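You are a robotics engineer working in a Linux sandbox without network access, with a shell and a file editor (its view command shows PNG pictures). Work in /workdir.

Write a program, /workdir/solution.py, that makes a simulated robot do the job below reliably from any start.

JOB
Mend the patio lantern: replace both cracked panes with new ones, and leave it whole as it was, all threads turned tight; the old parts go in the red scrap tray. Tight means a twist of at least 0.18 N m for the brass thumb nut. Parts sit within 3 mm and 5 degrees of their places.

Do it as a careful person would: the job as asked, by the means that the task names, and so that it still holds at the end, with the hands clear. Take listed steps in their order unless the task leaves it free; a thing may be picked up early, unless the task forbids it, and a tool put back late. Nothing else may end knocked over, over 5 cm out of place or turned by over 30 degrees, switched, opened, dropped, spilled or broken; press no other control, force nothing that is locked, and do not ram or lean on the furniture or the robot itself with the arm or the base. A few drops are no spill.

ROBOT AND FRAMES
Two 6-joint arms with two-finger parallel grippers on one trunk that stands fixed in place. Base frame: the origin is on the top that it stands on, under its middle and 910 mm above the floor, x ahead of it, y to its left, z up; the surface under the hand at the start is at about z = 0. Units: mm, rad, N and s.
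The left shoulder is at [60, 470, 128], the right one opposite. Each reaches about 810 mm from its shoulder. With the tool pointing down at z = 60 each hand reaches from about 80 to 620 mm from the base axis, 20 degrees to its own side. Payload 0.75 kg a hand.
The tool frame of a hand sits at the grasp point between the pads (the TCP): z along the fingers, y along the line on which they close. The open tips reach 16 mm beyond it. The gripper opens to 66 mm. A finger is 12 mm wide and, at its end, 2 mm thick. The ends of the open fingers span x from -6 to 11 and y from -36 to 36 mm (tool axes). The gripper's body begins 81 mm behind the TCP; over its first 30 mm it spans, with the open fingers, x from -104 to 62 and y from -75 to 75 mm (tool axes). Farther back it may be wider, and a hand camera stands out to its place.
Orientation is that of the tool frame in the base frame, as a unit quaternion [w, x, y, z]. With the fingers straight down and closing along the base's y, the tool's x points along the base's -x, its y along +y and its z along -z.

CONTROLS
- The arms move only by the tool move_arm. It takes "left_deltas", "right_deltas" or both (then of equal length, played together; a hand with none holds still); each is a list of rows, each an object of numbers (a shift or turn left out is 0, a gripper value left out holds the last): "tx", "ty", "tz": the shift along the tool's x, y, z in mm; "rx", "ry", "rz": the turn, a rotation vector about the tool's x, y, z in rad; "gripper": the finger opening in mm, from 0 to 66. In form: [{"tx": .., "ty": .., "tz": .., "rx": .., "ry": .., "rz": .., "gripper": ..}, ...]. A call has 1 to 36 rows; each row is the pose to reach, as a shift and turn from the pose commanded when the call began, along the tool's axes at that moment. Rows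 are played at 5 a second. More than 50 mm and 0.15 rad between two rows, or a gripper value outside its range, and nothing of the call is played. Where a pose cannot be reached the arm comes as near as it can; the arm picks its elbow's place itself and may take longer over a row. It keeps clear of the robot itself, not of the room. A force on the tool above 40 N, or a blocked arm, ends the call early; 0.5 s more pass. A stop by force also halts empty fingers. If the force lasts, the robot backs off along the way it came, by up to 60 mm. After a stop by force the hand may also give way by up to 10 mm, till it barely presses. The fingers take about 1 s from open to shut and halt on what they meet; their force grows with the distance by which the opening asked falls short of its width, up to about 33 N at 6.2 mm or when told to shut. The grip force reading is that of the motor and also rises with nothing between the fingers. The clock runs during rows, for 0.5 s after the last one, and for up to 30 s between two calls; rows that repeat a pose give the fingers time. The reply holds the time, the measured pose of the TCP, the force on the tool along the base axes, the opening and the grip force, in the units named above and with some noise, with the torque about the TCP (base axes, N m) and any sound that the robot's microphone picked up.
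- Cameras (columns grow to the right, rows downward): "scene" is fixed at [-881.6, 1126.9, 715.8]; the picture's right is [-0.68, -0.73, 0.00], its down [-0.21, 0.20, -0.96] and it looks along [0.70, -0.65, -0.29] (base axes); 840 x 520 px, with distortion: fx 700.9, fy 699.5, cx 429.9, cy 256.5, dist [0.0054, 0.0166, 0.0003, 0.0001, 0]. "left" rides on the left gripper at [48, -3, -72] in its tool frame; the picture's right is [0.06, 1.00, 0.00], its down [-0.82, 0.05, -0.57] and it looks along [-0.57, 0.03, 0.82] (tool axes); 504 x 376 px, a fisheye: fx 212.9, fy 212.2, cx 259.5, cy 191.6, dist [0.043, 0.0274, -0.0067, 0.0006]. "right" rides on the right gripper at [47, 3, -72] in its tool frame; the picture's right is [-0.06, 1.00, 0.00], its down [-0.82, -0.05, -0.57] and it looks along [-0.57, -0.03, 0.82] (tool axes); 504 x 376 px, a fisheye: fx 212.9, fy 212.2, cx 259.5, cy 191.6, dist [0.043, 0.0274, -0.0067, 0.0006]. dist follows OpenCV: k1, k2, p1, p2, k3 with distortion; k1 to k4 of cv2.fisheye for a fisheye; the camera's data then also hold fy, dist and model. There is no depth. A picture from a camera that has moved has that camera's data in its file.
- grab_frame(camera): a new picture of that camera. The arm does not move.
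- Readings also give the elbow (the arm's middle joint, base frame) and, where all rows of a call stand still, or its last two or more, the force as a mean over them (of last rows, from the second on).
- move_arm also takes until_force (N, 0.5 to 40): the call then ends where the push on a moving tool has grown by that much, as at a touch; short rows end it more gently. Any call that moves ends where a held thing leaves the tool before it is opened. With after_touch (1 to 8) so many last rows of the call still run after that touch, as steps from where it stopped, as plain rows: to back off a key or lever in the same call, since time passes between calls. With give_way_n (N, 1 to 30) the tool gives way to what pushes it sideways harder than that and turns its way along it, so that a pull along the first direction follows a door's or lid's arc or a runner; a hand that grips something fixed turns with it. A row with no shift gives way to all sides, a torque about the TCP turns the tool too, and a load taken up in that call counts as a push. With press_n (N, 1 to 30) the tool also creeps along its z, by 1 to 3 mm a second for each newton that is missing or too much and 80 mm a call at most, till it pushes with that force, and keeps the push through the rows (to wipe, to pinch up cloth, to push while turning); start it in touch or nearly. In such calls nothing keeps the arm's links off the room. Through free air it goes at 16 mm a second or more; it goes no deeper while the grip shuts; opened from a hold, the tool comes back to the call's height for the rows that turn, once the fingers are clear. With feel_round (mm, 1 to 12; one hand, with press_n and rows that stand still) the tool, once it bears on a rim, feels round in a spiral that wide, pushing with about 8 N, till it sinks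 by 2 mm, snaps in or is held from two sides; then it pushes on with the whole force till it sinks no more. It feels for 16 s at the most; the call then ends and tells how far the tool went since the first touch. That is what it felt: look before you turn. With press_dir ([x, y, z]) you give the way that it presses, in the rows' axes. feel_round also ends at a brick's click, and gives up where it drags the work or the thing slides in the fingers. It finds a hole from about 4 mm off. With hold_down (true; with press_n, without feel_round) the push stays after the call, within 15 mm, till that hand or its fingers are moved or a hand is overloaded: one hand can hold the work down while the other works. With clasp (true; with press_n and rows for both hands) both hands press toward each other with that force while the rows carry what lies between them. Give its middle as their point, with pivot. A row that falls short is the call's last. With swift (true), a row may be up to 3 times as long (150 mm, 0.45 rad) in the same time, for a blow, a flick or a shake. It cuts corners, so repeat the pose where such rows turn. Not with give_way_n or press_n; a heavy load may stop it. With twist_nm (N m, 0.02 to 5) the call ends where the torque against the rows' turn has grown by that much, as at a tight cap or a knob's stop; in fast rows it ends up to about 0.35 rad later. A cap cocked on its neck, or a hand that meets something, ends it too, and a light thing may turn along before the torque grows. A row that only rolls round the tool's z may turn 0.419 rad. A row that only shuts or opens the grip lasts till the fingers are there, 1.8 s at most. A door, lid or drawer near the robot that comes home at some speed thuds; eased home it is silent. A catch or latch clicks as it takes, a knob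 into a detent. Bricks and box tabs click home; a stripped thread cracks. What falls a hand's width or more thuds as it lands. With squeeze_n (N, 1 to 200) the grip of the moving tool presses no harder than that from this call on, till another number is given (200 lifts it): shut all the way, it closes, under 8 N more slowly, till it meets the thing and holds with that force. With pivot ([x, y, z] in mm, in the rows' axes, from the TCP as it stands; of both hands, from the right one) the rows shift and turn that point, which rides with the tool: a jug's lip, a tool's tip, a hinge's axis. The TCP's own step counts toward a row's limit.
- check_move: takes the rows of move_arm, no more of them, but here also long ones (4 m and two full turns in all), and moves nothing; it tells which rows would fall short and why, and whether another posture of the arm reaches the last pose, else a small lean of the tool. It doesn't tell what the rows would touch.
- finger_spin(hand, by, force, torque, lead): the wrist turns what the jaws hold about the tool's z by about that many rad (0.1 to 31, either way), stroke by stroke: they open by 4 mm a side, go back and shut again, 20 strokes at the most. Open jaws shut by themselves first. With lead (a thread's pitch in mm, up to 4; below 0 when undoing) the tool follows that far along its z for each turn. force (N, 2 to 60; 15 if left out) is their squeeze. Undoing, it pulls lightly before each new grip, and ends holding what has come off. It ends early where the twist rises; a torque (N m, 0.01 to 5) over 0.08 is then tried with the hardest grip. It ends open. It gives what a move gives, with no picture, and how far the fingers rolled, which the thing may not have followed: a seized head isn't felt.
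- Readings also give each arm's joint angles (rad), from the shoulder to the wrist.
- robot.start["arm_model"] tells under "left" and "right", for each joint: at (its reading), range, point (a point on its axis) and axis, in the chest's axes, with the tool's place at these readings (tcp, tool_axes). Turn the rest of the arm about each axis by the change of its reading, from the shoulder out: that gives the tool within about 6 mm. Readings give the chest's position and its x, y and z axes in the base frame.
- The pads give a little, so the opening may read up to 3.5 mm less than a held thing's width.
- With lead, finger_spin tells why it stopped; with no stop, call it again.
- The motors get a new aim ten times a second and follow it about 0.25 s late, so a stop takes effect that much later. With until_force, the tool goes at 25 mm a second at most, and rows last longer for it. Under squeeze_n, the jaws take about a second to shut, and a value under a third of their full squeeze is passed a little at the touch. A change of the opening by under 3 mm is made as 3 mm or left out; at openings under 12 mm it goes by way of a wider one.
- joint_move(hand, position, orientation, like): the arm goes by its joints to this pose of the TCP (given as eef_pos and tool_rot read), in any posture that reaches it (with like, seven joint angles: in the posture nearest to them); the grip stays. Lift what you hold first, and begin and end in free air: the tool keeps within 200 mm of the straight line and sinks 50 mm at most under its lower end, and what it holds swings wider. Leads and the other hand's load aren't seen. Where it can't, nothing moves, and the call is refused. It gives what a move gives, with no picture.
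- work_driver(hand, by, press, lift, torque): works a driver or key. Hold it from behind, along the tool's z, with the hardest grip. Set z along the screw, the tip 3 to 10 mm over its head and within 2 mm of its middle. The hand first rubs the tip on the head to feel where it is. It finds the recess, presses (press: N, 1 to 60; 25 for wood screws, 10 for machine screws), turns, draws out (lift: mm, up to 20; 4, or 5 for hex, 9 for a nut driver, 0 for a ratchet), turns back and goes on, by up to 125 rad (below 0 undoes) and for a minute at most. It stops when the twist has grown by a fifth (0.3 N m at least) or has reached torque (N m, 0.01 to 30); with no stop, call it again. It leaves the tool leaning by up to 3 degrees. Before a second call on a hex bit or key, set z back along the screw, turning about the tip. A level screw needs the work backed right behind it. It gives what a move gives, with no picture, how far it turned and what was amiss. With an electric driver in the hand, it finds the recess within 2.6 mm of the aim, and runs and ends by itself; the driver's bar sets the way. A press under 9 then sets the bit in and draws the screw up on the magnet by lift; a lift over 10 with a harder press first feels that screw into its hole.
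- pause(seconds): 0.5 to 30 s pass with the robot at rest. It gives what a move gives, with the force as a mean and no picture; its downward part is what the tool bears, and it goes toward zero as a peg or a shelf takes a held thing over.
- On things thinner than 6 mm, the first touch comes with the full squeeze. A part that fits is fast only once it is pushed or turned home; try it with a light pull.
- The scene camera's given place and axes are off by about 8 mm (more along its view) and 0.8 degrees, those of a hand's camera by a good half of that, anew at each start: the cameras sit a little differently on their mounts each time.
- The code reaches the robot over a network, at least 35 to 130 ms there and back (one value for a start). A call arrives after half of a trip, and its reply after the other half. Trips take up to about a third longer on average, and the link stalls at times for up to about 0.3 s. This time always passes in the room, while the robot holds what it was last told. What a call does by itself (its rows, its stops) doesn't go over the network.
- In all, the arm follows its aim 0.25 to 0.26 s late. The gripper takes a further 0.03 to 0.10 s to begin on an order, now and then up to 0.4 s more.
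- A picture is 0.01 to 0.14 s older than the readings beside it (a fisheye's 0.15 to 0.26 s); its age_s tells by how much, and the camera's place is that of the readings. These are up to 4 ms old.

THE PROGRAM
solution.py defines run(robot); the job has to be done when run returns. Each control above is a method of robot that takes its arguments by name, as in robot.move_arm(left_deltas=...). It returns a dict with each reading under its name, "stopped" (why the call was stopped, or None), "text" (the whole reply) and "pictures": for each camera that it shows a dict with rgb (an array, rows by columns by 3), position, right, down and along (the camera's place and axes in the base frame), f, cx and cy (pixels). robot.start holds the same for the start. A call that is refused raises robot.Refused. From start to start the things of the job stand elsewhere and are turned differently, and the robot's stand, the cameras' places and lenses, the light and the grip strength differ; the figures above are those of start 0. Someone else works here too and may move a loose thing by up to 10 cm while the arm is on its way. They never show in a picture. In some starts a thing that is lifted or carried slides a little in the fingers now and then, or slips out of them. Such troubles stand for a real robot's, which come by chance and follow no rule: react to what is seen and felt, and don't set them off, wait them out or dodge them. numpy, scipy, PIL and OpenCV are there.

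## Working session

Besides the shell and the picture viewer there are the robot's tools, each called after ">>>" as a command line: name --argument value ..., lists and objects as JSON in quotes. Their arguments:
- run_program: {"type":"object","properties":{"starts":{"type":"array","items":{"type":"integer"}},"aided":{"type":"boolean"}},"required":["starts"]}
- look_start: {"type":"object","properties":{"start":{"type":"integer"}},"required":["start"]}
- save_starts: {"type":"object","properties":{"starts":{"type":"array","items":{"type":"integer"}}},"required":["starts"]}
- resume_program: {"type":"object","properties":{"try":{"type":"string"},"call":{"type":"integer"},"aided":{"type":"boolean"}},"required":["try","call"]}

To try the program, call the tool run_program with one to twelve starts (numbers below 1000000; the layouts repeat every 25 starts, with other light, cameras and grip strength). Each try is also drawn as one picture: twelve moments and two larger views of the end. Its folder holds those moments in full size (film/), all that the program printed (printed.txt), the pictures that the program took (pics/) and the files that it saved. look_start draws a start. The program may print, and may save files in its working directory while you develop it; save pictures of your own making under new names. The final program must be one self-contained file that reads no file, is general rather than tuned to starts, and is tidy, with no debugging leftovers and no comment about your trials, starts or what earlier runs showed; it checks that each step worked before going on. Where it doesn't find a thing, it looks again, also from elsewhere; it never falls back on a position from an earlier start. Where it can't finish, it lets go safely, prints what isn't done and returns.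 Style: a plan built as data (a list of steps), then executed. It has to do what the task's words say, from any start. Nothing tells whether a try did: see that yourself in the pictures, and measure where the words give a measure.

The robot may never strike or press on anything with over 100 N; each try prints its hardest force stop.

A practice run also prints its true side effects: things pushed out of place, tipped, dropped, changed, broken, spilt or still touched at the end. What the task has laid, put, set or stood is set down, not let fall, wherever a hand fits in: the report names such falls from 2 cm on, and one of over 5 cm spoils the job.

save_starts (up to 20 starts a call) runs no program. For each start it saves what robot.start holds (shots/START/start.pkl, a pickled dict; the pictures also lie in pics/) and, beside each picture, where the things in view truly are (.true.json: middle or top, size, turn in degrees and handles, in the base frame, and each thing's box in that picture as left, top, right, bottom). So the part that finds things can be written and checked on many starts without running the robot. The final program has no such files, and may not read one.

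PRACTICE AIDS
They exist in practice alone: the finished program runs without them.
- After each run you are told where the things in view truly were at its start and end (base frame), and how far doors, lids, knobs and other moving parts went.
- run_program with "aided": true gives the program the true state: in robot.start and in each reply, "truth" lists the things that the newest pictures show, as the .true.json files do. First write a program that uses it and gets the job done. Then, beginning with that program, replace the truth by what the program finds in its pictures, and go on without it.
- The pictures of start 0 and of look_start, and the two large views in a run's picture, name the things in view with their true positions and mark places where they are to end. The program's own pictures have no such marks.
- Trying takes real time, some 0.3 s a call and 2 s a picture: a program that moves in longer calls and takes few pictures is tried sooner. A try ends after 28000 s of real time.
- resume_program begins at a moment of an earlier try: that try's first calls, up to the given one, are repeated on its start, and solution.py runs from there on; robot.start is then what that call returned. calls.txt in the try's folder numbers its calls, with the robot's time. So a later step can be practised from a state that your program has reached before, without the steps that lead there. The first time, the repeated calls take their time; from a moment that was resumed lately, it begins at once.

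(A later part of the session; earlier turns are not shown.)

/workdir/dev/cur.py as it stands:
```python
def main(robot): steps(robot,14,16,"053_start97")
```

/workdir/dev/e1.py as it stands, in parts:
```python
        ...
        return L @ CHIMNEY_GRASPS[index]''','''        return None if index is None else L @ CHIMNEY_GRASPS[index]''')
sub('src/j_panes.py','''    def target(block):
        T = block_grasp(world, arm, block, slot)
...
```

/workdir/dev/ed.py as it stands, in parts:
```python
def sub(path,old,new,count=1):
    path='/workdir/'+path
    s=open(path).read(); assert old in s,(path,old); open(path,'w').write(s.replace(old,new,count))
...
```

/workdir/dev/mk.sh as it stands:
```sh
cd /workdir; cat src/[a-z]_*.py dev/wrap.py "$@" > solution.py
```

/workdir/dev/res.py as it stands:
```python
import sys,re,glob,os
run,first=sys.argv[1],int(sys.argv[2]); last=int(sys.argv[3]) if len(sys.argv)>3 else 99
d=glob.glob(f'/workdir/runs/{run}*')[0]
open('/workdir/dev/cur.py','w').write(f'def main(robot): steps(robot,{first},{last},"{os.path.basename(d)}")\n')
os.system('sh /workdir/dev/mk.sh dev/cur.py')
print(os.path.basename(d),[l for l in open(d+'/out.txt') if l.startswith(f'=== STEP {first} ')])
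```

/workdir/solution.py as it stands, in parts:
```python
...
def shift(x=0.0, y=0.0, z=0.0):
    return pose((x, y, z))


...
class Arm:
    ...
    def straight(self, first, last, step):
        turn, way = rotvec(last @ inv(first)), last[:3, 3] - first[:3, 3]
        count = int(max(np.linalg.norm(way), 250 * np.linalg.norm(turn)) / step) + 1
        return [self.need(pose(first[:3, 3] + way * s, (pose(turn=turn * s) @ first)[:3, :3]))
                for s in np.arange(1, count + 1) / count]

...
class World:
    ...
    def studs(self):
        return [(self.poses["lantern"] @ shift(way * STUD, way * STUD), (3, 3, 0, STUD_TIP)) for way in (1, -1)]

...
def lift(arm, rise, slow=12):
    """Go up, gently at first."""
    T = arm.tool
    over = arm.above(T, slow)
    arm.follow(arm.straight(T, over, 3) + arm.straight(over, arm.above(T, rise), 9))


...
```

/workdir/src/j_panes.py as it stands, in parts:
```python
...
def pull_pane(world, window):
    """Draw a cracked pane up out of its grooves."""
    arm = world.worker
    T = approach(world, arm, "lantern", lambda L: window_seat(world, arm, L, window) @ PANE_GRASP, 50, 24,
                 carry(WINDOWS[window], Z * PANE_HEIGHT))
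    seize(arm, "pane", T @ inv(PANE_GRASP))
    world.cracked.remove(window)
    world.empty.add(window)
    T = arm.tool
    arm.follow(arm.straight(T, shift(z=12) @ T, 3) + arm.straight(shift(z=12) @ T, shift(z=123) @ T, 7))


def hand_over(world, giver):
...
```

>>> resume_program --try "053_start95" --call 579 --aided true

```text
start 95: the program ran to its end; ended at 1338 s after 123 calls; force stops 0; side effects: none; picture: runs/054_start95/film.png
truly, at the start (base frame, mm): patio lantern middle [153.0, -75.0, 85.0], turned 114.0 degrees; lantern pane middle [209.0, -328.0, 65.0], turned 82.0 degrees; lantern pane middle [156.0, -320.0, 65.0], turned 82.0 degrees; lantern pane middle [108.0, -95.0, 85.0], turned 114.0 degrees; lantern pane middle [174.0, -121.0, 85.0], turned -156.0 degrees; lantern frame middle [153.0, -75.0, 148.0], turned 114.0 degrees; lantern roof middle [153.0, -75.0, 189.0], turned 114.0 degrees; brass thumb nut middle [223.0, -102.0, 165.0], turned 114.0 degrees; brass thumb nut middle [84.0, -48.0, 165.0], turned 114.0 degrees; cracked pane middle [199.0, -55.0, 85.0], turned 114.0 degrees; cracked pane middle [133.0, -29.0, 85.0], turned -156.0 degrees; scrap tray top [203.0, 217.0, 4.0], turned 61.0 degrees; pane block middle [183.0, -324.0, 17.0], turned 82.0 degrees; red scrap tray middle [203.0, 217.0, 15.0], turned 61.0 degrees
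truly, at the end (base frame, mm): patio lantern middle [220.0, -105.0, 85.0], turned 58.0 degrees; lantern pane middle [246.0, -62.0, 85.0], turned -32.0 degrees; lantern pane middle [262.0, -130.0, 85.0], turned 58.0 degrees; lantern pane middle [178.0, -78.0, 85.0], turned 58.0 degrees; lantern pane middle [193.0, -148.0, 85.0], turned 148.0 degrees; lantern frame middle [220.0, -105.0, 148.0], turned 58.0 degrees; lantern roof middle [221.0, -104.0, 189.0], turned 58.0 degrees; brass thumb nut middle [237.0, -177.0, 165.0], turned -178.0 degrees; brass thumb nut middle [203.0, -32.0, 165.0], turned -51.0 degrees; cracked pane middle [193.0, 197.0, 6.0], turned -49.0 degrees; cracked pane middle [181.0, 179.0, 9.0], turned 119.0 degrees; scrap tray top [202.0, 217.0, 4.0], turned 61.0 degrees; pane block middle [182.0, -324.0, 17.0], turned 82.0 degrees; red scrap tray middle [202.0, 217.0, 15.0], turned 61.0 degrees
```

```bash
cd /workdir && d=$(ls -d runs/054*); grep "STEP\|felt\|!!!\|#" $d/out.txt | cut -c1-150 | head -50; python dev/res.py 053_start97 14 16
```

```text
=== STEP 14 call 579 t 1083: tighten that nut
[584 t1095] felt_place 1 shift [ 0.1  -0.09] hand off [-0.32 -0.37] <patio lantern [224.0, -104.0, 85.0] 56.0 0> 
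[587 t1104] felt_place 1 shift [-1.64 -0.1 ] hand off [-0.19  0.35] <patio lantern [223.0, -104.0, 85.0] 57.0 0> 
[589 t1106] felt_place 2 shift [-1.65 -0.01] hand off [0.24 0.27] <patio lantern [223.0, -104.0, 85.0] 57.0 0> 
[592 t1115] felt_place 1 shift [-0.79 -0.05] hand off [-0.08  0.03] <patio lantern [223.0, -104.0, 85.0] 57.0 0> 
[594 t1117] felt_place 2 shift [-0.77 -0.22] hand off [0.4  0.39] <patio lantern [223.0, -104.0, 85.0] 57.0 0> 
[597 t1125] felt_place 1 shift [-0.06 -0.  ] hand off [-0.04  0.59] <patio lantern [222.0, -104.0, 85.0] 57.0 0> 
[598 t1127] felt_place 2 shift [-0.06 -0.06] hand off [0.24 0.25] <patio lantern [222.0, -104.0, 85.0] 57.0 0> 
[601 t1135] felt_place 1 shift [-0.78 -0.04] hand off [-0.08  0.  ] <patio lantern [222.0, -104.0, 85.0] 57.0 0> 
[603 t1138] felt_place 2 shift [-0.77 -0.13] hand off [ 0.01 -0.  ] <patio lantern [222.0, -104.0, 85.0] 57.0 0> 
[606 t1146] felt_place 1 shift [-0.1  -0.01] hand off [ 0.  -0.2] <patio lantern [222.0, -104.0, 85.0] 57.0 0> 
[607 t1147] felt_place 2 shift [-0.08 -0.14] hand off [0.71 0.73] <patio lantern [222.0, -104.0, 85.0] 57.0 0> 
[610 t1156] felt_place 1 shift [-1.6  -0.09] hand off [-0.21  0.92] <patio lantern [221.0, -104.0, 85.0] 58.0 0> 
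[612 t1158] felt_place 2 shift [-1.6  -0.08] hand off [0.39 0.42] <patio lantern [221.0, -104.0, 85.0] 58.0 0> 
[615 t1166] felt_place 1 shift [-1.56 -0.09] hand off [-0.17  0.22] <patio lantern [220.0, -104.0, 85.0] 58.0 0> 
[616 t1168] felt_place 2 shift [-1.57 -0.06] hand off [0.55 0.59] <patio lantern [220.0, -104.0, 85.0] 58.0 0> 
   # 617 move_arm ['stopped in row 3 (right hand): the torque grew by the amount asked; the commanded pose is now the measured one']
[620 t1172] felt_place 1 shift [ 0.1  -0.28] hand off [0.84 0.26] <patio lantern [220.0, -104.0, 85.0] 58.0 0> 
[622 t1175] felt_place 2 shift [ 0.22 -0.26] hand off [-0.19 -0.24] <patio lantern [220.0, -104.0, 85.0] 58.0 0> 
=== STEP 15 call 626 t 1180: put back the other nut
=== STEP 16 call 655 t 1236: tighten the other nut
[661 t1254] felt_place 1 shift [-0.05  0.07] hand off [0.25 0.18] <patio lantern [220.0, -104.0, 85.0] 59.0 0> 
[664 t1262] felt_place 1 shift [-0.39  0.06] hand off [0.18 1.32] <patio lantern [220.0, -104.0, 85.0] 58.0 0> 
[665 t1264] felt_place 2 shift [-0.43 -0.38] hand off [0.78 0.46] <patio lantern [220.0, -104.0, 85.0] 58.0 0> 
[668 t1272] felt_place 1 shift [-0.35  0.06] hand off [0.13 0.99] <patio lantern [220.0, -105.0, 85.0] 58.0 0> 
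[670 t1275] felt_place 2 shift [-0.37 -0.12] hand off [0.44 0.27] <patio lantern [220.0, -105.0, 85.0] 58.0 0> 
[673 t1283] felt_place 1 shift [-0.23  0.04] hand off [0.08 0.64] <patio lantern [220.0, -105.0, 85.0] 58.0 0> 
[676 t1287] felt_place 2 shift [-0.25 -0.19] hand off [0.6  0.37] <patio lantern [220.0, -105.0, 85.0] 58.0 0> 
[679 t1296] felt_place 1 shift [ 0.09 -0.01] hand off [0.12 0.7 ] <patio lantern [220.0, -105.0, 85.0] 58.0 0> 
[680 t1297] felt_place 2 shift [ 0.09 -0.03] hand off [0.3 0.2] <patio lantern [220.0, -105.0, 85.0] 58.0 0> 
[683 t1305] felt_place 1 shift [ 0.07 -0.01] hand off [0.03 0.11] <patio lantern [220.0, -105.0, 85.0] 58.0 0> 
[685 t1308] felt_place 2 shift [ 0.07 -0.08] hand off [-0.24 -0.17] <patio lantern [220.0, -105.0, 85.0] 58.0 0> 
[688 t1316] felt_place 1 shift [-0.04  0.01] hand off [-0.1  -0.58] <patio lantern [220.0, -105.0, 85.0] 58.0 0> 
[689 t1317] felt_place 2 shift [-0.05 -0.05] hand off [0.11 0.07] <patio lantern [220.0, -105.0, 85.0] 58.0 0> 
   # 690 move_arm ['stopped in row 15 (right hand): the torque grew by the amount asked; the commanded pose is now the measured one']
[693 t1327] felt_place 1 shift [-0.  0.] hand off [0.01 0.06] <patio lantern [220.0, -105.0, 85.0] 58.0 0> 
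[694 t1328] felt_place 2 shift [0.01 0.1 ] hand off [0.21 0.16] <patio lantern [220.0, -105.0, 85.0] 58.0 0> 
053_start97 ['=== STEP 14 call 563 t 1089: tighten that nut\n']
```

>>> resume_program --try "053_start97" --call 563 --aided true

```text
start 97: the program ran to its end; ended at 1364 s after 132 calls; force stops 0; side effects: none; picture: runs/055_start97/film.png
truly, at the start (base frame, mm): patio lantern middle [220.0, -55.0, 85.0], turned 92.0 degrees; lantern pane middle [248.0, -353.0, 65.0], turned 58.0 degrees; lantern pane middle [203.0, -325.0, 65.0], turned 58.0 degrees; lantern pane middle [170.0, -57.0, 85.0], turned 92.0 degrees; lantern pane middle [221.0, -105.0, 85.0], turned -178.0 degrees; lantern frame middle [220.0, -55.0, 148.0], turned 92.0 degrees; lantern roof middle [220.0, -55.0, 189.0], turned 92.0 degrees; brass thumb nut middle [274.0, -106.0, 165.0], turned 92.0 degrees; brass thumb nut middle [165.0, -4.0, 165.0], turned 92.0 degrees; cracked pane middle [269.0, -53.0, 85.0], turned 92.0 degrees; cracked pane middle [218.0, -5.0, 85.0], turned -178.0 degrees; scrap tray top [220.0, 202.0, 4.0], turned 57.0 degrees; pane block middle [225.0, -339.0, 17.0], turned 58.0 degrees; red scrap tray middle [220.0, 202.0, 15.0], turned 57.0 degrees
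truly, at the end (base frame, mm): patio lantern middle [241.0, -109.0, 85.0], turned 53.0 degrees; lantern pane middle [271.0, -69.0, 85.0], turned -37.0 degrees; lantern pane middle [281.0, -140.0, 85.0], turned 53.0 degrees; lantern pane middle [211.0, -149.0, 85.0], turned 143.0 degrees; lantern frame middle [241.0, -110.0, 148.0], turned 53.0 degrees; lantern roof middle [241.0, -109.0, 189.0], turned 52.0 degrees; brass thumb nut middle [252.0, -183.0, 165.0], turned 165.0 degrees; brass thumb nut middle [230.0, -36.0, 165.0], turned -68.0 degrees; cracked pane middle [201.0, 171.0, 6.0], turned -52.0 degrees; cracked pane middle [205.0, 161.0, 9.0], turned 94.0 degrees; scrap tray top [220.0, 202.0, 4.0], turned 57.0 degrees; pane block middle [225.0, -339.0, 17.0], turned 58.0 degrees; red scrap tray middle [220.0, 202.0, 15.0], turned 57.0 degrees; lolly stand middle [380.0, -100.0, -158.0], turned 90.0 degrees
```

```bash
cd /workdir && d=$(ls -d runs/055*); grep "STEP\|felt\|!!!\|#" $d/out.txt | cut -c1-150 | head -22
```

```text
=== STEP 14 call 563 t 1089: tighten that nut
[568 t1101] felt_place 1 shift [-0.15  0.18] hand off [0.45 0.41] <patio lantern [241.0, -107.0, 85.0] 54.0 0> 
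[571 t1109] felt_place 1 shift [-0.33  0.02] hand off [0.03 1.2 ] <patio lantern [241.0, -106.0, 85.0] 54.0 0> 
[572 t1110] felt_place 2 shift [-0.34  0.19] hand off [0.1  0.12] <patio lantern [241.0, -106.0, 85.0] 54.0 0> 
[575 t1119] felt_place 1 shift [-0.  0.] hand off [0.02 0.42] <patio lantern [241.0, -106.0, 85.0] 54.0 0> 
[577 t1122] felt_place 2 shift [-0.    0.01] hand off [-0.31 -0.26] <patio lantern [241.0, -106.0, 85.0] 54.0 0> 
[580 t1130] felt_place 1 shift [-0.26  0.01] hand off [-0.04 -0.29] <patio lantern [241.0, -106.0, 85.0] 54.0 0> 
[581 t1132] felt_place 2 shift [-0.26  0.11] hand off [-0.45 -0.36] <patio lantern [241.0, -106.0, 85.0] 54.0 0> 
[584 t1140] felt_place 1 shift [-0.11  0.01] hand off [-0.03 -0.38] <patio lantern [241.0, -106.0, 85.0] 54.0 0> 
[587 t1144] felt_place 2 shift [-0.12  0.25] hand off [-0.09 -0.03] <patio lantern [241.0, -106.0, 85.0] 54.0 0> 
[590 t1153] felt_place 1 shift [-0.17  0.01] hand off [-0.02 -0.04] <patio lantern [241.0, -106.0, 85.0] 54.0 0> 
[592 t1156] felt_place 2 shift [-0.17  0.07] hand off [-0.11 -0.08] <patio lantern [241.0, -106.0, 85.0] 54.0 0> 
[595 t1164] felt_place 1 shift [-0.27  0.01] hand off [-0.04 -0.3 ] <patio lantern [241.0, -106.0, 85.0] 55.0 0> 
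[596 t1166] felt_place 2 shift [-0.26 -0.09] hand off [0.26 0.2 ] <patio lantern [241.0, -106.0, 85.0] 55.0 0> 
[599 t1174] felt_place 1 shift [-0.05  0.  ] hand off [0.01 0.42] <patio lantern [241.0, -106.0, 85.0] 55.0 0> 
[601 t1177] felt_place 2 shift [-0.05 -0.01] hand off [-0.61 -0.53] <patio lantern [241.0, -106.0, 85.0] 55.0 0> 
   # 602 move_arm ['stopped in row 3 (right hand): the torque grew by the amount asked; the commanded pose is now the measured one']
[605 t1181] felt_place 1 shift [ 0.01 -0.08] hand off [-0.5  -0.06] <patio lantern [240.0, -106.0, 85.0] 55.0 0> 
[606 t1182] felt_place 2 shift [-0.1  -0.08] hand off [0.01 0.03] <patio lantern [240.0, -106.0, 85.0] 55.0 0> 
=== STEP 15 call 610 t 1189: put back the other nut
=== STEP 16 call 641 t 1249: tighten the other nut
[647 t1268] felt_place 1 shift [-0.08  0.15] hand off [-0.16 -0.07] <patio lantern [240.0, -107.0, 85.0] 54.0 0> 
```

```bash
cd /workdir && grep -h NEAR runs/053*/out.txt | grep -v "load pane hull (57" | cut -c1-110 | sort -k3,3n | head -12; python - <<'E'
import sys; sys.path.insert(0,'dev')
from ed import sub,swap
sub('src/j_panes.py','''    """Draw a cracked pane up out of its grooves."""''','''    """Draw a cracked pane up out of its grooves and clear of the studs."""''')
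sub('src/j_panes.py','''arm.straight(shift(z=12) @ T, shift(z=123) @ T, 7))
''','''arm.straight(shift(z=12) @ T, shift(z=123) @ T, 7))
    lift(arm, 34)
''')
E
awk 'length>120{print FILENAME": "FNR}' src/*.py; cat src/[a-z]_*.py > solution.py; python dev/lint.py; rm -rf dev/src_v10; cp -r src dev/src_v10; bash dev/mk.sh dev/full.py
```

```text
[256] NEAR -11 (ends 53 -7) at 23/25 ball 0 load None hull (57, 57, 28, 170)
[241] NEAR -9 (ends 51 -7) at 48/50 ball 0 load None hull (57, 57, 28, 170)
[255] NEAR -7 (ends 54 -7) at 49/50 ball 0 load None hull (57, 57, 28, 170)
[262] NEAR -7 (ends 56 -7) at 49/50 ball 0 load None hull (57, 57, 28, 170)
[264] NEAR -7 (ends 28 -7) at 49/50 ball 0 load None hull (57, 57, 28, 170)
[268] NEAR -7 (ends 23 -7) at 74/75 ball 0 load None hull (57, 57, 28, 170)
[269] NEAR -7 (ends 32 -7) at 49/50 ball 0 load None hull (57, 57, 28, 170)
[271] NEAR -7 (ends 55 -7) at 74/75 ball 0 load None hull (57, 57, 28, 170)
[287] NEAR -7 (ends 88 -7) at 24/25 ball 4 load None hull (57, 57, 28, 170)
[300] NEAR -7 (ends 54 -7) at 49/50 ball 0 load None hull (57, 57, 28, 170)
[302] NEAR -7 (ends 198 -7) at 24/25 ball 4 load None hull (57, 57, 28, 170)
[304] NEAR -7 (ends 198 -7) at 24/25 ball 4 load None hull (57, 57, 28, 170)
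unused run
undefined []
2361 lines
```

>>> run_program --starts '[110,111,112,113,114,115,116,117,118,119,120,121]' --aided true

```text
start 110: the program ran to its end; ended at 1642 s after 820 calls; force stops 0; side effects: none; picture: runs/056_start110/film.png
truly, at the start (base frame, mm): patio lantern middle [173.0, 4.0, 85.0], turned 102.0 degrees; lantern pane middle [240.0, -213.0, 65.0], turned 110.0 degrees; lantern pane middle [190.0, -232.0, 65.0], turned 110.0 degrees; lantern pane middle [124.0, -7.0, 85.0], turned 102.0 degrees; lantern pane middle [183.0, -45.0, 85.0], turned -168.0 degrees; lantern frame middle [173.0, 4.0, 148.0], turned 102.0 degrees; lantern roof middle [173.0, 4.0, 189.0], turned 102.0 degrees; brass thumb nut middle [235.0, -37.0, 165.0], turned 102.0 degrees; brass thumb nut middle [110.0, 44.0, 165.0], turned 102.0 degrees; cracked pane middle [222.0, 14.0, 85.0], turned 102.0 degrees; cracked pane middle [162.0, 53.0, 85.0], turned -168.0 degrees; scrap tray top [241.0, 268.0, 4.0], turned 61.0 degrees; pane block middle [215.0, -222.0, 17.0], turned 110.0 degrees; red scrap tray middle [241.0, 268.0, 15.0], turned 61.0 degrees
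truly, at the end (base frame, mm): patio lantern middle [165.0, 2.0, 85.0], turned 98.0 degrees; lantern pane middle [158.0, 51.0, 85.0], turned 8.0 degrees; lantern pane middle [214.0, 8.0, 85.0], turned 98.0 degrees; lantern pane middle [115.0, -5.0, 85.0], turned 98.0 degrees; lantern pane middle [172.0, -48.0, 85.0], turned -172.0 degrees; lantern frame middle [165.0, 1.0, 148.0], turned 98.0 degrees; lantern roof middle [165.0, 1.0, 189.0], turned 98.0 degrees; brass thumb nut middle [224.0, -43.0, 165.0], turned 112.0 degrees; brass thumb nut middle [106.0, 46.0, 165.0], turned -47.0 degrees; cracked pane middle [227.0, 241.0, 6.0], turned -48.0 degrees; cracked pane middle [220.0, 232.0, 9.0], turned 130.0 degrees; scrap tray top [241.0, 268.0, 4.0], turned 61.0 degrees; red scrap tray middle [241.0, 268.0, 15.0], turned 61.0 degrees; pane block middle [215.0, -223.0, 17.0], turned 110.0 degrees

start 111: the program ran to its end; ended at 1504 s after 762 calls; force stops 0; side effects: none; picture: runs/056_start111/film.png
truly, at the start (base frame, mm): patio lantern middle [106.0, 166.0, 85.0], turned -124.0 degrees; lantern pane middle [221.0, 377.0, 65.0], turned -99.0 degrees; lantern pane middle [273.0, 369.0, 65.0], turned -99.0 degrees; lantern pane middle [148.0, 138.0, 85.0], turned -124.0 degrees; lantern pane middle [134.0, 208.0, 85.0], turned -34.0 degrees; lantern frame middle [106.0, 166.0, 148.0], turned -124.0 degrees; lantern roof middle [106.0, 166.0, 189.0], turned -124.0 degrees; brass thumb nut middle [92.0, 239.0, 165.0], turned -124.0 degrees; brass thumb nut middle [121.0, 93.0, 165.0], turned -124.0 degrees; cracked pane middle [65.0, 194.0, 85.0], turned -124.0 degrees; cracked pane middle [79.0, 125.0, 85.0], turned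 -34.0 degrees; scrap tray top [254.0, -111.0, 4.0], turned -101.0 degrees; pane block middle [247.0, 373.0, 17.0], turned -99.0 degrees
truly, at the end (base frame, mm): patio lantern middle [108.0, 172.0, 85.0], turned -127.0 degrees; lantern pane middle [68.0, 201.0, 85.0], turned -127.0 degrees; lantern pane middle [79.0, 131.0, 85.0], turned 143.0 degrees; lantern pane middle [148.0, 142.0, 85.0], turned -127.0 degrees; lantern pane middle [139.0, 212.0, 85.0], turned -37.0 degrees; lantern frame middle [108.0, 172.0, 148.0], turned -127.0 degrees; lantern roof middle [107.0, 172.0, 189.0], turned -127.0 degrees; brass thumb nut middle [98.0, 246.0, 165.0], turned -1.0 degrees; brass thumb nut middle [119.0, 99.0, 165.0], turned 177.0 degrees; cracked pane middle [253.0, -129.0, 6.0], turned -32.0 degrees; cracked pane middle [258.0, -139.0, 9.0], turned 137.0 degrees; scrap tray top [254.0, -111.0, 4.0], turned -101.0 degrees; pane block middle [244.0, 373.0, 17.0], turned -99.0 degrees

start 112: the program ran to its end; ended at 1597 s after 821 calls; force stops 0; side effects: none; picture: runs/056_start112/film.png
truly, at the start (base frame, mm): patio lantern middle [233.0, -57.0, 85.0], turned 27.0 degrees; lantern pane middle [256.0, -287.0, 65.0], turned 71.0 degrees; lantern pane middle [206.0, -270.0, 65.0], turned 71.0 degrees; lantern pane middle [210.0, -12.0, 85.0], turned 27.0 degrees; lantern pane middle [188.0, -79.0, 85.0], turned 117.0 degrees; lantern frame middle [233.0, -57.0, 148.0], turned 27.0 degrees; lantern roof middle [233.0, -57.0, 189.0], turned 27.0 degrees; brass thumb nut middle [210.0, -127.0, 165.0], turned 27.0 degrees; brass thumb nut middle [256.0, 14.0, 165.0], turned 27.0 degrees; cracked pane middle [256.0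, -101.0, 85.0], turned 27.0 degrees; cracked pane middle [277.0, -34.0, 85.0], turned 117.0 degrees; scrap tray top [216.0, 200.0, 4.0], turned 71.0 degrees; pane block middle [231.0, -279.0, 17.0], turned 71.0 degrees; red scrap tray middle [216.0, 200.0, 15.0], turned 71.0 degrees
truly, at the end (base frame, mm): patio lantern middle [221.0, -71.0, 85.0], turned 15.0 degrees; lantern pane middle [269.0, -57.0, 85.0], turned -75.0 degrees; lantern pane middle [233.0, -119.0, 85.0], turned 15.0 degrees; lantern pane middle [208.0, -22.0, 85.0], turned 15.0 degrees; lantern pane middle [173.0, -84.0, 85.0], turned 105.0 degrees; lantern frame middle [222.0, -70.0, 148.0], turned 15.0 degrees; lantern roof middle [222.0, -70.0, 189.0], turned 15.0 degrees; brass thumb nut middle [184.0, -135.0, 165.0], turned 10.0 degrees; brass thumb nut middle [258.0, -7.0, 165.0], turned -16.0 degrees; cracked pane middle [207.0, 169.0, 6.0], turned -38.0 degrees; cracked pane middle [203.0, 161.0, 9.0], turned 126.0 degrees; scrap tray top [216.0, 200.0, 4.0], turned 71.0 degrees; pane block middle [232.0, -279.0, 17.0], turned 72.0 degrees; red scrap tray middle [216.0, 200.0, 15.0], turned 71.0 degrees

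start 113: the program ran to its end; ended at 1555 s after 808 calls; force stops 0; side effects: none; picture: runs/056_start113/film.png
truly, at the start (base frame, mm): patio lantern middle [192.0, -18.0, 85.0], turned 59.0 degrees; lantern pane middle [316.0, -205.0, 65.0], turned 118.0 degrees; lantern pane middle [269.0, -230.0, 65.0], turned 118.0 degrees; lantern pane middle [150.0, 8.0, 85.0], turned 59.0 degrees; lantern pane middle [167.0, -61.0, 85.0], turned 149.0 degrees; lantern frame middle [192.0, -18.0, 148.0], turned 59.0 degrees; lantern roof middle [192.0, -18.0, 189.0], turned 59.0 degrees; brass thumb nut middle [211.0, -90.0, 165.0], turned 59.0 degrees; brass thumb nut middle [174.0, 54.0, 165.0], turned 59.0 degrees; cracked pane middle [235.0, -44.0, 85.0], turned 59.0 degrees; cracked pane middle [218.0, 25.0, 85.0], turned 149.0 degrees; scrap tray top [303.0, 216.0, 4.0], turned 91.0 degrees; pane block middle [293.0, -218.0, 17.0], turned 118.0 degrees; red scrap tray middle [303.0, 216.0, 15.0], turned 91.0 degrees
truly, at the end (base frame, mm): patio lantern middle [187.0, -14.0, 85.0], turned 58.0 degrees; lantern pane middle [213.0, 29.0, 85.0], turned -32.0 degrees; lantern pane middle [230.0, -41.0, 85.0], turned 58.0 degrees; lantern pane middle [144.0, 12.0, 85.0], turned 58.0 degrees; lantern pane middle [160.0, -57.0, 85.0], turned 148.0 degrees; lantern frame middle [186.0, -14.0, 148.0], turned 58.0 degrees; lantern roof middle [186.0, -13.0, 189.0], turned 58.0 degrees; brass thumb nut middle [204.0, -87.0, 165.0], turned -162.0 degrees; brass thumb nut middle [170.0, 58.0, 165.0], turned 19.0 degrees; cracked pane middle [308.0, 243.0, 6.0], turned -11.0 degrees; cracked pane middle [310.0, 250.0, 9.0], turned 154.0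 degrees; scrap tray top [303.0, 217.0, 4.0], turned 91.0 degrees; pane block middle [296.0, -216.0, 17.0], turned 118.0 degrees; red scrap tray middle [303.0, 217.0, 15.0], turned 91.0 degrees

start 114: the program ran to its end; ended at 1674 s after 817 calls; force stops 0; side effects: none; picture: runs/056_start114/film.png
truly, at the start (base frame, mm): patio lantern middle [156.0, 52.0, 85.0], turned -72.0 degrees; lantern pane middle [218.0, 254.0, 65.0], turned -68.0 degrees; lantern pane middle [267.0, 274.0, 65.0], turned -68.0 degrees; lantern pane middle [204.0, 68.0, 85.0], turned -72.0 degrees; lantern pane middle [140.0, 100.0, 85.0], turned 18.0 degrees; lantern frame middle [156.0, 52.0, 148.0], turned -72.0 degrees; lantern roof middle [156.0, 52.0, 189.0], turned -72.0 degrees; brass thumb nut middle [90.0, 86.0, 165.0], turned -72.0 degrees; brass thumb nut middle [223.0, 19.0, 165.0], turned -72.0 degrees; cracked pane middle [109.0, 37.0, 85.0], turned -72.0 degrees; cracked pane middle [172.0, 5.0, 85.0], turned 18.0 degrees; scrap tray top [274.0, -200.0, 4.0], turned -67.0 degrees; pane block middle [243.0, 264.0, 17.0], turned -68.0 degrees; red scrap tray middle [274.0, -200.0, 15.0], turned -67.0 degrees
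truly, at the end (base frame, mm): patio lantern middle [167.0, 46.0, 85.0], turned -66.0 degrees; lantern pane middle [122.0, 26.0, 85.0], turned -66.0 degrees; lantern pane middle [189.0, 1.0, 85.0], turned -156.0 degrees; lantern pane middle [213.0, 67.0, 85.0], turned -66.0 degrees; lantern pane middle [147.0, 92.0, 85.0], turned 24.0 degrees; lantern frame middle [168.0, 47.0, 148.0], turned -66.0 degrees; lantern roof middle [168.0, 46.0, 189.0], turned -66.0 degrees; brass thumb nut middle [98.0, 73.0, 165.0], turned 59.0 degrees; brass thumb nut middle [237.0, 20.0, 165.0], turned 174.0 degrees; cracked pane middle [267.0, -178.0, 6.0], turned 43.0 degrees; cracked pane middle [256.0, -162.0, 9.0], turned -127.0 degrees; scrap tray top [274.0, -200.0, 4.0], turned -67.0 degrees; pane block middle [242.0, 263.0, 17.0], turned -67.0 degrees; red scrap tray middle [274.0, -200.0, 15.0], turned -67.0 degrees

start 115: the program ran to its end; ended at 2208 s after 1144 calls; force stops 0; side effects: none; picture: runs/056_start115/film.png
truly, at the start (base frame, mm): patio lantern middle [287.0, 113.0, 85.0], turned 91.0 degrees; lantern pane middle [239.0, -107.0, 65.0], turned 110.0 degrees; lantern pane middle [189.0, -125.0, 65.0], turned 110.0 degrees; lantern pane middle [237.0, 112.0, 85.0], turned 91.0 degrees; lantern pane middle [288.0, 63.0, 85.0], turned -179.0 degrees; lantern frame middle [287.0, 113.0, 148.0], turned 91.0 degrees; lantern roof middle [287.0, 113.0, 189.0], turned 91.0 degrees; brass thumb nut middle [341.0, 62.0, 165.0], turned 91.0 degrees; brass thumb nut middle [233.0, 164.0, 165.0], turned 91.0 degrees; cracked pane middle [337.0, 115.0, 85.0], turned 91.0 degrees; cracked pane middle [286.0, 163.0, 85.0], turned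 -179.0 degrees; scrap tray top [256.0, 338.0, 4.0], turned 82.0 degrees; red scrap tray middle [256.0, 338.0, 15.0], turned 82.0 degrees
truly, at the end (base frame, mm): patio lantern middle [297.0, 99.0, 85.0], turned 91.0 degrees; lantern pane middle [295.0, 148.0, 85.0], turned 1.0 degrees; lantern pane middle [347.0, 99.0, 85.0], turned 91.0 degrees; lantern pane middle [246.0, 98.0, 85.0], turned 91.0 degrees; lantern pane middle [297.0, 48.0, 85.0], turned -178.0 degrees; lantern frame middle [297.0, 99.0, 148.0], turned 92.0 degrees; lantern roof middle [297.0, 99.0, 189.0], turned 92.0 degrees; brass thumb nut middle [350.0, 48.0, 165.0], turned 130.0 degrees; brass thumb nut middle [243.0, 150.0, 165.0], turned -104.0 degrees; cracked pane middle [275.0, 379.0, 6.0], turned -19.0 degrees; cracked pane middle [265.0, 365.0, 9.0], turned 162.0 degrees; scrap tray top [257.0, 338.0, 4.0], turned 82.0 degrees; red scrap tray middle [257.0, 338.0, 15.0], turned 82.0 degrees

start 116: the program ran to its end; ended at 1490 s after 759 calls; force stops 0; side effects: none; picture: runs/056_start116/film.png
truly, at the start (base frame, mm): patio lantern middle [198.0, -3.0, 85.0], turned 64.0 degrees; lantern pane middle [224.0, -246.0, 65.0], turned 85.0 degrees; lantern pane middle [171.0, -241.0, 65.0], turned 85.0 degrees; lantern pane middle [153.0, 19.0, 85.0], turned 64.0 degrees; lantern pane middle [176.0, -48.0, 85.0], turned 154.0 degrees; lantern frame middle [198.0, -3.0, 148.0], turned 64.0 degrees; lantern roof middle [198.0, -3.0, 189.0], turned 64.0 degrees; brass thumb nut middle [222.0, -73.0, 165.0], turned 64.0 degrees; brass thumb nut middle [173.0, 67.0, 165.0], turned 64.0 degrees; cracked pane middle [243.0, -25.0, 85.0], turned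 64.0 degrees; cracked pane middle [219.0, 42.0, 85.0], turned 154.0 degrees; scrap tray top [188.0, 245.0, 4.0], turned 90.0 degrees; pane block middle [198.0, -244.0, 17.0], turned 85.0 degrees; red scrap tray middle [188.0, 245.0, 15.0], turned 90.0 degrees
truly, at the end (base frame, mm): patio lantern middle [183.0, -17.0, 85.0], turned 73.0 degrees; lantern pane middle [197.0, 31.0, 85.0], turned -17.0 degrees; lantern pane middle [230.0, -31.0, 85.0], turned 73.0 degrees; lantern pane middle [135.0, -2.0, 85.0], turned 73.0 degrees; lantern pane middle [168.0, -65.0, 85.0], turned 163.0 degrees; lantern frame middle [182.0, -17.0, 148.0], turned 73.0 degrees; lantern roof middle [182.0, -16.0, 189.0], turned 73.0 degrees; brass thumb nut middle [218.0, -83.0, 165.0], turned -152.0 degrees; brass thumb nut middle [148.0, 48.0, 165.0], turned -7.0 degrees; cracked pane middle [190.0, 279.0, 6.0], turned 5.0 degrees; cracked pane middle [194.0, 221.0, 8.0], turned 146.0 degrees; scrap tray top [188.0, 245.0, 4.0], turned 90.0 degrees; pane block middle [199.0, -244.0, 17.0], turned 85.0 degrees; red scrap tray middle [188.0, 245.0, 15.0], turned 90.0 degrees

start 117: the program ran to its end; ended at 1811 s after 995 calls; force stops 0; side effects: none; picture: runs/056_start117/film.png
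truly, at the start (base frame, mm): patio lantern middle [191.0, -31.0, 85.0], turned 1.0 degrees; lantern pane middle [284.0, -280.0, 65.0], turned 101.0 degrees; lantern pane middle [232.0, -290.0, 65.0], turned 101.0 degrees; lantern pane middle [190.0, 19.0, 85.0], turned 1.0 degrees; lantern pane middle [141.0, -32.0, 85.0], turned 91.0 degrees; lantern frame middle [191.0, -31.0, 148.0], turned 1.0 degrees; lantern roof middle [191.0, -31.0, 189.0], turned 1.0 degrees; brass thumb nut middle [140.0, -84.0, 165.0], turned 1.0 degrees; brass thumb nut middle [243.0, 23.0, 165.0], turned 1.0 degrees; cracked pane middle [192.0, -81.0, 85.0], turned 1.0 degrees; cracked pane middle [241.0, -29.0, 85.0], turned 91.0 degrees; scrap tray top [279.0, 214.0, 4.0], turned 90.0 degrees; pane block middle [258.0, -285.0, 17.0], turned 101.0 degrees; red scrap tray middle [279.0, 214.0, 15.0], turned 90.0 degrees
truly, at the end (base frame, mm): patio lantern middle [196.0, -29.0, 85.0], turned 6.0 degrees; lantern pane middle [245.0, -24.0, 85.0], turned -84.0 degrees; lantern pane middle [200.0, -78.0, 85.0], turned 6.0 degrees; lantern pane middle [191.0, 21.0, 85.0], turned 6.0 degrees; lantern pane middle [146.0, -34.0, 85.0], turned 96.0 degrees; lantern frame middle [195.0, -29.0, 148.0], turned 6.0 degrees; lantern roof middle [195.0, -29.0, 189.0], turned 6.0 degrees; brass thumb nut middle [149.0, -86.0, 165.0], turned -5.0 degrees; brass thumb nut middle [243.0, 29.0, 165.0], turned -56.0 degrees; cracked pane middle [285.0, 248.0, 6.0], turned -12.0 degrees; cracked pane middle [288.0, 257.0, 9.0], turned 168.0 degrees; scrap tray top [279.0, 214.0, 4.0], turned 90.0 degrees; pane block middle [256.0, -286.0, 17.0], turned 101.0 degrees; red scrap tray middle [279.0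, 214.0, 15.0], turned 90.0 degrees

start 118: the program ran to its end; ended at 1517 s after 800 calls; force stops 0; side effects: none; picture: runs/056_start118/film.png
truly, at the start (base frame, mm): patio lantern middle [75.0, 234.0, 85.0], turned -138.0 degrees; lantern pane middle [223.0, 462.0, 64.0], turned -88.0 degrees; lantern pane middle [281.0, 465.0, 65.0], turned -88.0 degrees; lantern pane middle [109.0, 197.0, 85.0], turned -138.0 degrees; lantern pane middle [113.0, 268.0, 85.0], turned -48.0 degrees; lantern frame middle [75.0, 234.0, 148.0], turned -138.0 degrees; lantern roof middle [75.0, 234.0, 189.0], turned -138.0 degrees; brass thumb nut middle [79.0, 309.0, 165.0], turned -138.0 degrees; brass thumb nut middle [72.0, 160.0, 165.0], turned -138.0 degrees; cracked pane middle [42.0, 272.0, 85.0], turned -138.0 degrees; scrap tray top [204.0, -67.0, 4.0], turned -92.0 degrees; pane block middle [253.0, 464.0, 17.0], turned -88.0 degrees; leaflet middle [687.0, 243.0, 133.0], turned -82.0 degrees
truly, at the end (base frame, mm): patio lantern middle [78.0, 238.0, 85.0], turned -138.0 degrees; lantern pane middle [45.0, 275.0, 85.0], turned -138.0 degrees; lantern pane middle [111.0, 201.0, 85.0], turned -138.0 degrees; lantern frame middle [78.0, 237.0, 148.0], turned -138.0 degrees; lantern roof middle [78.0, 236.0, 189.0], turned -138.0 degrees; brass thumb nut middle [83.0, 312.0, 165.0], turned -19.0 degrees; brass thumb nut middle [74.0, 164.0, 165.0], turned 168.0 degrees; cracked pane middle [202.0, -98.0, 6.0], turned -22.0 degrees; cracked pane middle [209.0, -91.0, 9.0], turned 144.0 degrees; scrap tray top [204.0, -67.0, 4.0], turned -92.0 degrees; pane block middle [257.0, 464.0, 17.0], turned -88.0 degrees

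start 119: the program ran to its end; ended at 1562 s after 785 calls; force stops 0; side effects: none; picture: runs/056_start119/film.png
truly, at the start (base frame, mm): patio lantern middle [185.0, -18.0, 85.0], turned 42.0 degrees; lantern pane middle [258.0, -292.0, 65.0], turned 63.0 degrees; lantern pane middle [211.0, -268.0, 65.0], turned 63.0 degrees; lantern pane middle [151.0, 20.0, 85.0], turned 42.0 degrees; lantern pane middle [148.0, -51.0, 85.0], turned 132.0 degrees; lantern frame middle [185.0, -18.0, 148.0], turned 42.0 degrees; lantern roof middle [185.0, -18.0, 189.0], turned 42.0 degrees; brass thumb nut middle [181.0, -92.0, 165.0], turned 42.0 degrees; brass thumb nut middle [189.0, 57.0, 165.0], turned 42.0 degrees; cracked pane middle [218.0, -55.0, 85.0], turned 42.0 degrees; cracked pane middle [222.0, 16.0, 85.0], turned 132.0 degrees; scrap tray top [294.0, 260.0, 4.0], turned 121.0 degrees; pane block middle [235.0, -280.0, 17.0], turned 63.0 degrees; red scrap tray middle [294.0, 260.0, 15.0], turned 121.0 degrees
truly, at the end (base frame, mm): patio lantern middle [192.0, -21.0, 85.0], turned 39.0 degrees; lantern pane middle [231.0, 11.0, 85.0], turned -51.0 degrees; lantern pane middle [224.0, -59.0, 85.0], turned 39.0 degrees; lantern pane middle [161.0, 18.0, 85.0], turned 39.0 degrees; lantern pane middle [153.0, -52.0, 85.0], turned 129.0 degrees; lantern frame middle [193.0, -20.0, 148.0], turned 39.0 degrees; lantern roof middle [193.0, -20.0, 189.0], turned 39.0 degrees; brass thumb nut middle [184.0, -95.0, 165.0], turned 142.0 degrees; brass thumb nut middle [200.0, 53.0, 165.0], turned 47.0 degrees; cracked pane middle [286.0, 286.0, 6.0], turned 22.0 degrees; cracked pane middle [284.0, 285.0, 9.0], turned -174.0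 degrees; scrap tray top [294.0, 261.0, 4.0], turned 121.0 degrees; pane block middle [235.0, -280.0, 17.0], turned 63.0 degrees; red scrap tray middle [294.0, 261.0, 15.0], turned 121.0 degrees

start 120: the program ran to its end; ended at 1565 s after 755 calls; force stops 0; side effects: none; picture: runs/056_start120/film.png
truly, at the start (base frame, mm): patio lantern middle [153.0, -75.0, 85.0], turned 114.0 degrees; lantern pane middle [209.0, -328.0, 65.0], turned 82.0 degrees; lantern pane middle [156.0, -320.0, 65.0], turned 82.0 degrees; lantern pane middle [108.0, -95.0, 85.0], turned 114.0 degrees; lantern pane middle [174.0, -121.0, 85.0], turned -156.0 degrees; lantern frame middle [153.0, -75.0, 148.0], turned 114.0 degrees; lantern roof middle [153.0, -75.0, 189.0], turned 114.0 degrees; brass thumb nut middle [223.0, -102.0, 165.0], turned 114.0 degrees; brass thumb nut middle [84.0, -48.0, 165.0], turned 114.0 degrees; cracked pane middle [199.0, -55.0, 85.0], turned 114.0 degrees; cracked pane middle [133.0, -29.0, 85.0], turned -156.0 degrees; scrap tray top [203.0, 217.0, 4.0], turned 61.0 degrees; pane block middle [183.0, -324.0, 17.0], turned 82.0 degrees; red scrap tray middle [203.0, 217.0, 15.0], turned 61.0 degrees
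truly, at the end (base frame, mm): patio lantern middle [156.0, -79.0, 85.0], turned 110.0 degrees; lantern pane middle [138.0, -32.0, 85.0], turned 20.0 degrees; lantern pane middle [203.0, -62.0, 85.0], turned 110.0 degrees; lantern pane middle [109.0, -97.0, 85.0], turned 110.0 degrees; lantern pane middle [173.0, -126.0, 85.0], turned -160.0 degrees; lantern frame middle [156.0, -79.0, 148.0], turned 110.0 degrees; lantern roof middle [156.0, -80.0, 189.0], turned 110.0 degrees; brass thumb nut middle [224.0, -110.0, 165.0], turned -155.0 degrees; brass thumb nut middle [88.0, -48.0, 165.0], turned 49.0 degrees; cracked pane middle [194.0, 197.0, 6.0], turned -49.0 degrees; cracked pane middle [182.0, 184.0, 9.0], turned 119.0 degrees; scrap tray top [202.0, 217.0, 4.0], turned 61.0 degrees; pane block middle [182.0, -324.0, 17.0], turned 82.0 degrees; red scrap tray middle [202.0, 217.0, 15.0], turned 61.0 degrees

start 121: the program ran to its end; ended at 1587 s after 779 calls; force stops 0; side effects: none; picture: runs/056_start121/film.png
truly, at the start (base frame, mm): patio lantern middle [226.0, 47.0, 85.0], turned -173.0 degrees; lantern pane middle [239.0, 278.0, 65.0], turned -108.0 degrees; lantern pane middle [290.0, 262.0, 65.0], turned -108.0 degrees; lantern pane middle [232.0, -3.0, 85.0], turned -173.0 degrees; lantern pane middle [275.0, 53.0, 85.0], turned -83.0 degrees; lantern frame middle [226.0, 47.0, 148.0], turned -173.0 degrees; lantern roof middle [226.0, 47.0, 189.0], turned -173.0 degrees; brass thumb nut middle [271.0, 106.0, 165.0], turned -173.0 degrees; brass thumb nut middle [180.0, -12.0, 165.0], turned -173.0 degrees; cracked pane middle [219.0, 96.0, 85.0], turned -173.0 degrees; cracked pane middle [176.0, 40.0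, 85.0], turned -83.0 degrees; scrap tray top [295.0, -204.0, 4.0], turned -58.0 degrees; pane block middle [265.0, 270.0, 17.0], turned -108.0 degrees; red scrap tray middle [295.0, -204.0, 15.0], turned -58.0 degrees
truly, at the end (base frame, mm): patio lantern middle [231.0, 41.0, 85.0], turned -170.0 degrees; lantern pane middle [223.0, 90.0, 85.0], turned -170.0 degrees; lantern pane middle [182.0, 31.0, 85.0], turned 101.0 degrees; lantern pane middle [240.0, -8.0, 85.0], turned -170.0 degrees; lantern pane middle [280.0, 50.0, 85.0], turned -80.0 degrees; lantern frame middle [230.0, 41.0, 148.0], turned -170.0 degrees; lantern roof middle [230.0, 40.0, 189.0], turned -170.0 degrees; brass thumb nut middle [273.0, 102.0, 165.0], turned -155.0 degrees; brass thumb nut middle [189.0, -20.0, 165.0], turned -41.0 degrees; cracked pane middle [280.0, -178.0, 6.0], turned 52.0 degrees; cracked pane middle [274.0, -167.0, 9.0], turned -118.0 degrees; scrap tray top [295.0, -204.0, 4.0], turned -58.0 degrees; pane block middle [264.0, 270.0, 17.0], turned -108.0 degrees; red scrap tray middle [295.0, -204.0, 15.0], turned -58.0 degrees
```

```bash
cd /workdir && ls src runs | tail -40 && python dev/audit.py 056 2>&1 | tail -40
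```

```text
051_start132
052_start132
053_start64
053_start69
053_start76
053_start79
053_start84
053_start91
053_start94
053_start95
053_start97
053_start98
054_start95
055_start97
056_start110
056_start111
056_start112
056_start113
056_start114
056_start115
056_start116
056_start117
056_start118
056_start119
056_start120
056_start121

src:
a_geometry.py
b_vision.py
c_models.py
d_arm.py
e_world.py
f_finding.py
g_handling.py
h_walking.py
i_parts.py
j_panes.py
k_plan.py
l_run.py
056_start110 []
056_start111 []
056_start112 []
056_start113 []
056_start114 ['roof s10@433-434:70mm,0d']
056_start115 []
056_start116 []
056_start117 []
056_start118 []
056_start119 []
056_start120 ['lantern s13@582-583:3mm,2d', 'frame s13@582-583:3mm,2d']
056_start121 []
```

```bash
cd /workdir && cat src/[a-z]_*.py > solution.py && python dev/lint.py; wc -l solution.py; cp solution.py dev/final_v10.py; grep -n "truth\|open(\|pickle\|np.load\|imwrite\|start 0\|trial" solution.py | head
```

```text
unused run
undefined []
2361 lines
2360 solution.py
```

```bash
cd /workdir && ls runs/056_start114; cat dev/audit.py; sed -n 1,80p runs/056_start114/printed.txt | cut -c1-220
```

```text
calls.txt
film
film.png
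log.pkl
out.txt
pics
printed.txt
solution.py
step0.pkl
step1.pkl
step10.pkl
step11.pkl
step12.pkl
step13.pkl
step14.pkl
step15.pkl
step16.pkl
step17.pkl
step18.pkl
step19.pkl
step2.pkl
step3.pkl
step4.pkl
step5.pkl
step6.pkl
step7.pkl
step8.pkl
step9.pkl
"list movements of things outside the steps that are meant to move them"
import pickle,sys,glob,numpy as np,bisect
MEANT={'patio lantern':(2,17),'roof':(2,5,12,17),'frame':(2,6,11,17),'pane block':(),'scrap tray':(),'leaflet':()}
for run in [r for a in sys.argv[1:] for r in sorted(glob.glob(f'/workdir/runs/{a}*'))]:
    C=pickle.load(open(f'{run}/log.pkl','rb')); out=[]
    L=[l.split() for l in open(f'{run}/out.txt') if l.startswith('=== STEP')]
    calls=[int(l[4]) for l in L]; nums=[int(l[2]) for l in L]
    step=lambda i:nums[max(bisect.bisect_left(calls,i)-1,0)] if nums else -1
    for key,meant in MEANT.items():
        last=None
        for i,(n,k,r) in enumerate(C):
            for t in r.get('truth',[]):
                if t['name'].endswith(key):
                    c=np.array(t.get('centre') or t.get('top'))[:2]; y=t['yaw']
                    if last is not None and not set(range(step(last[2]+1),step(i)+1))&set(meant):
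                        d=np.linalg.norm(c-last[0]); dy=(y-last[1]+180)%360-180
                        if d>2.5 or abs(dy)>2: out.append(f'{key.split()[-1]} s{step(i)}@{last[2]}-{i}:{d:.0f}mm,{dy:.0f}d')
                    last=(c,y,i)
    print(run[14:],out)
```

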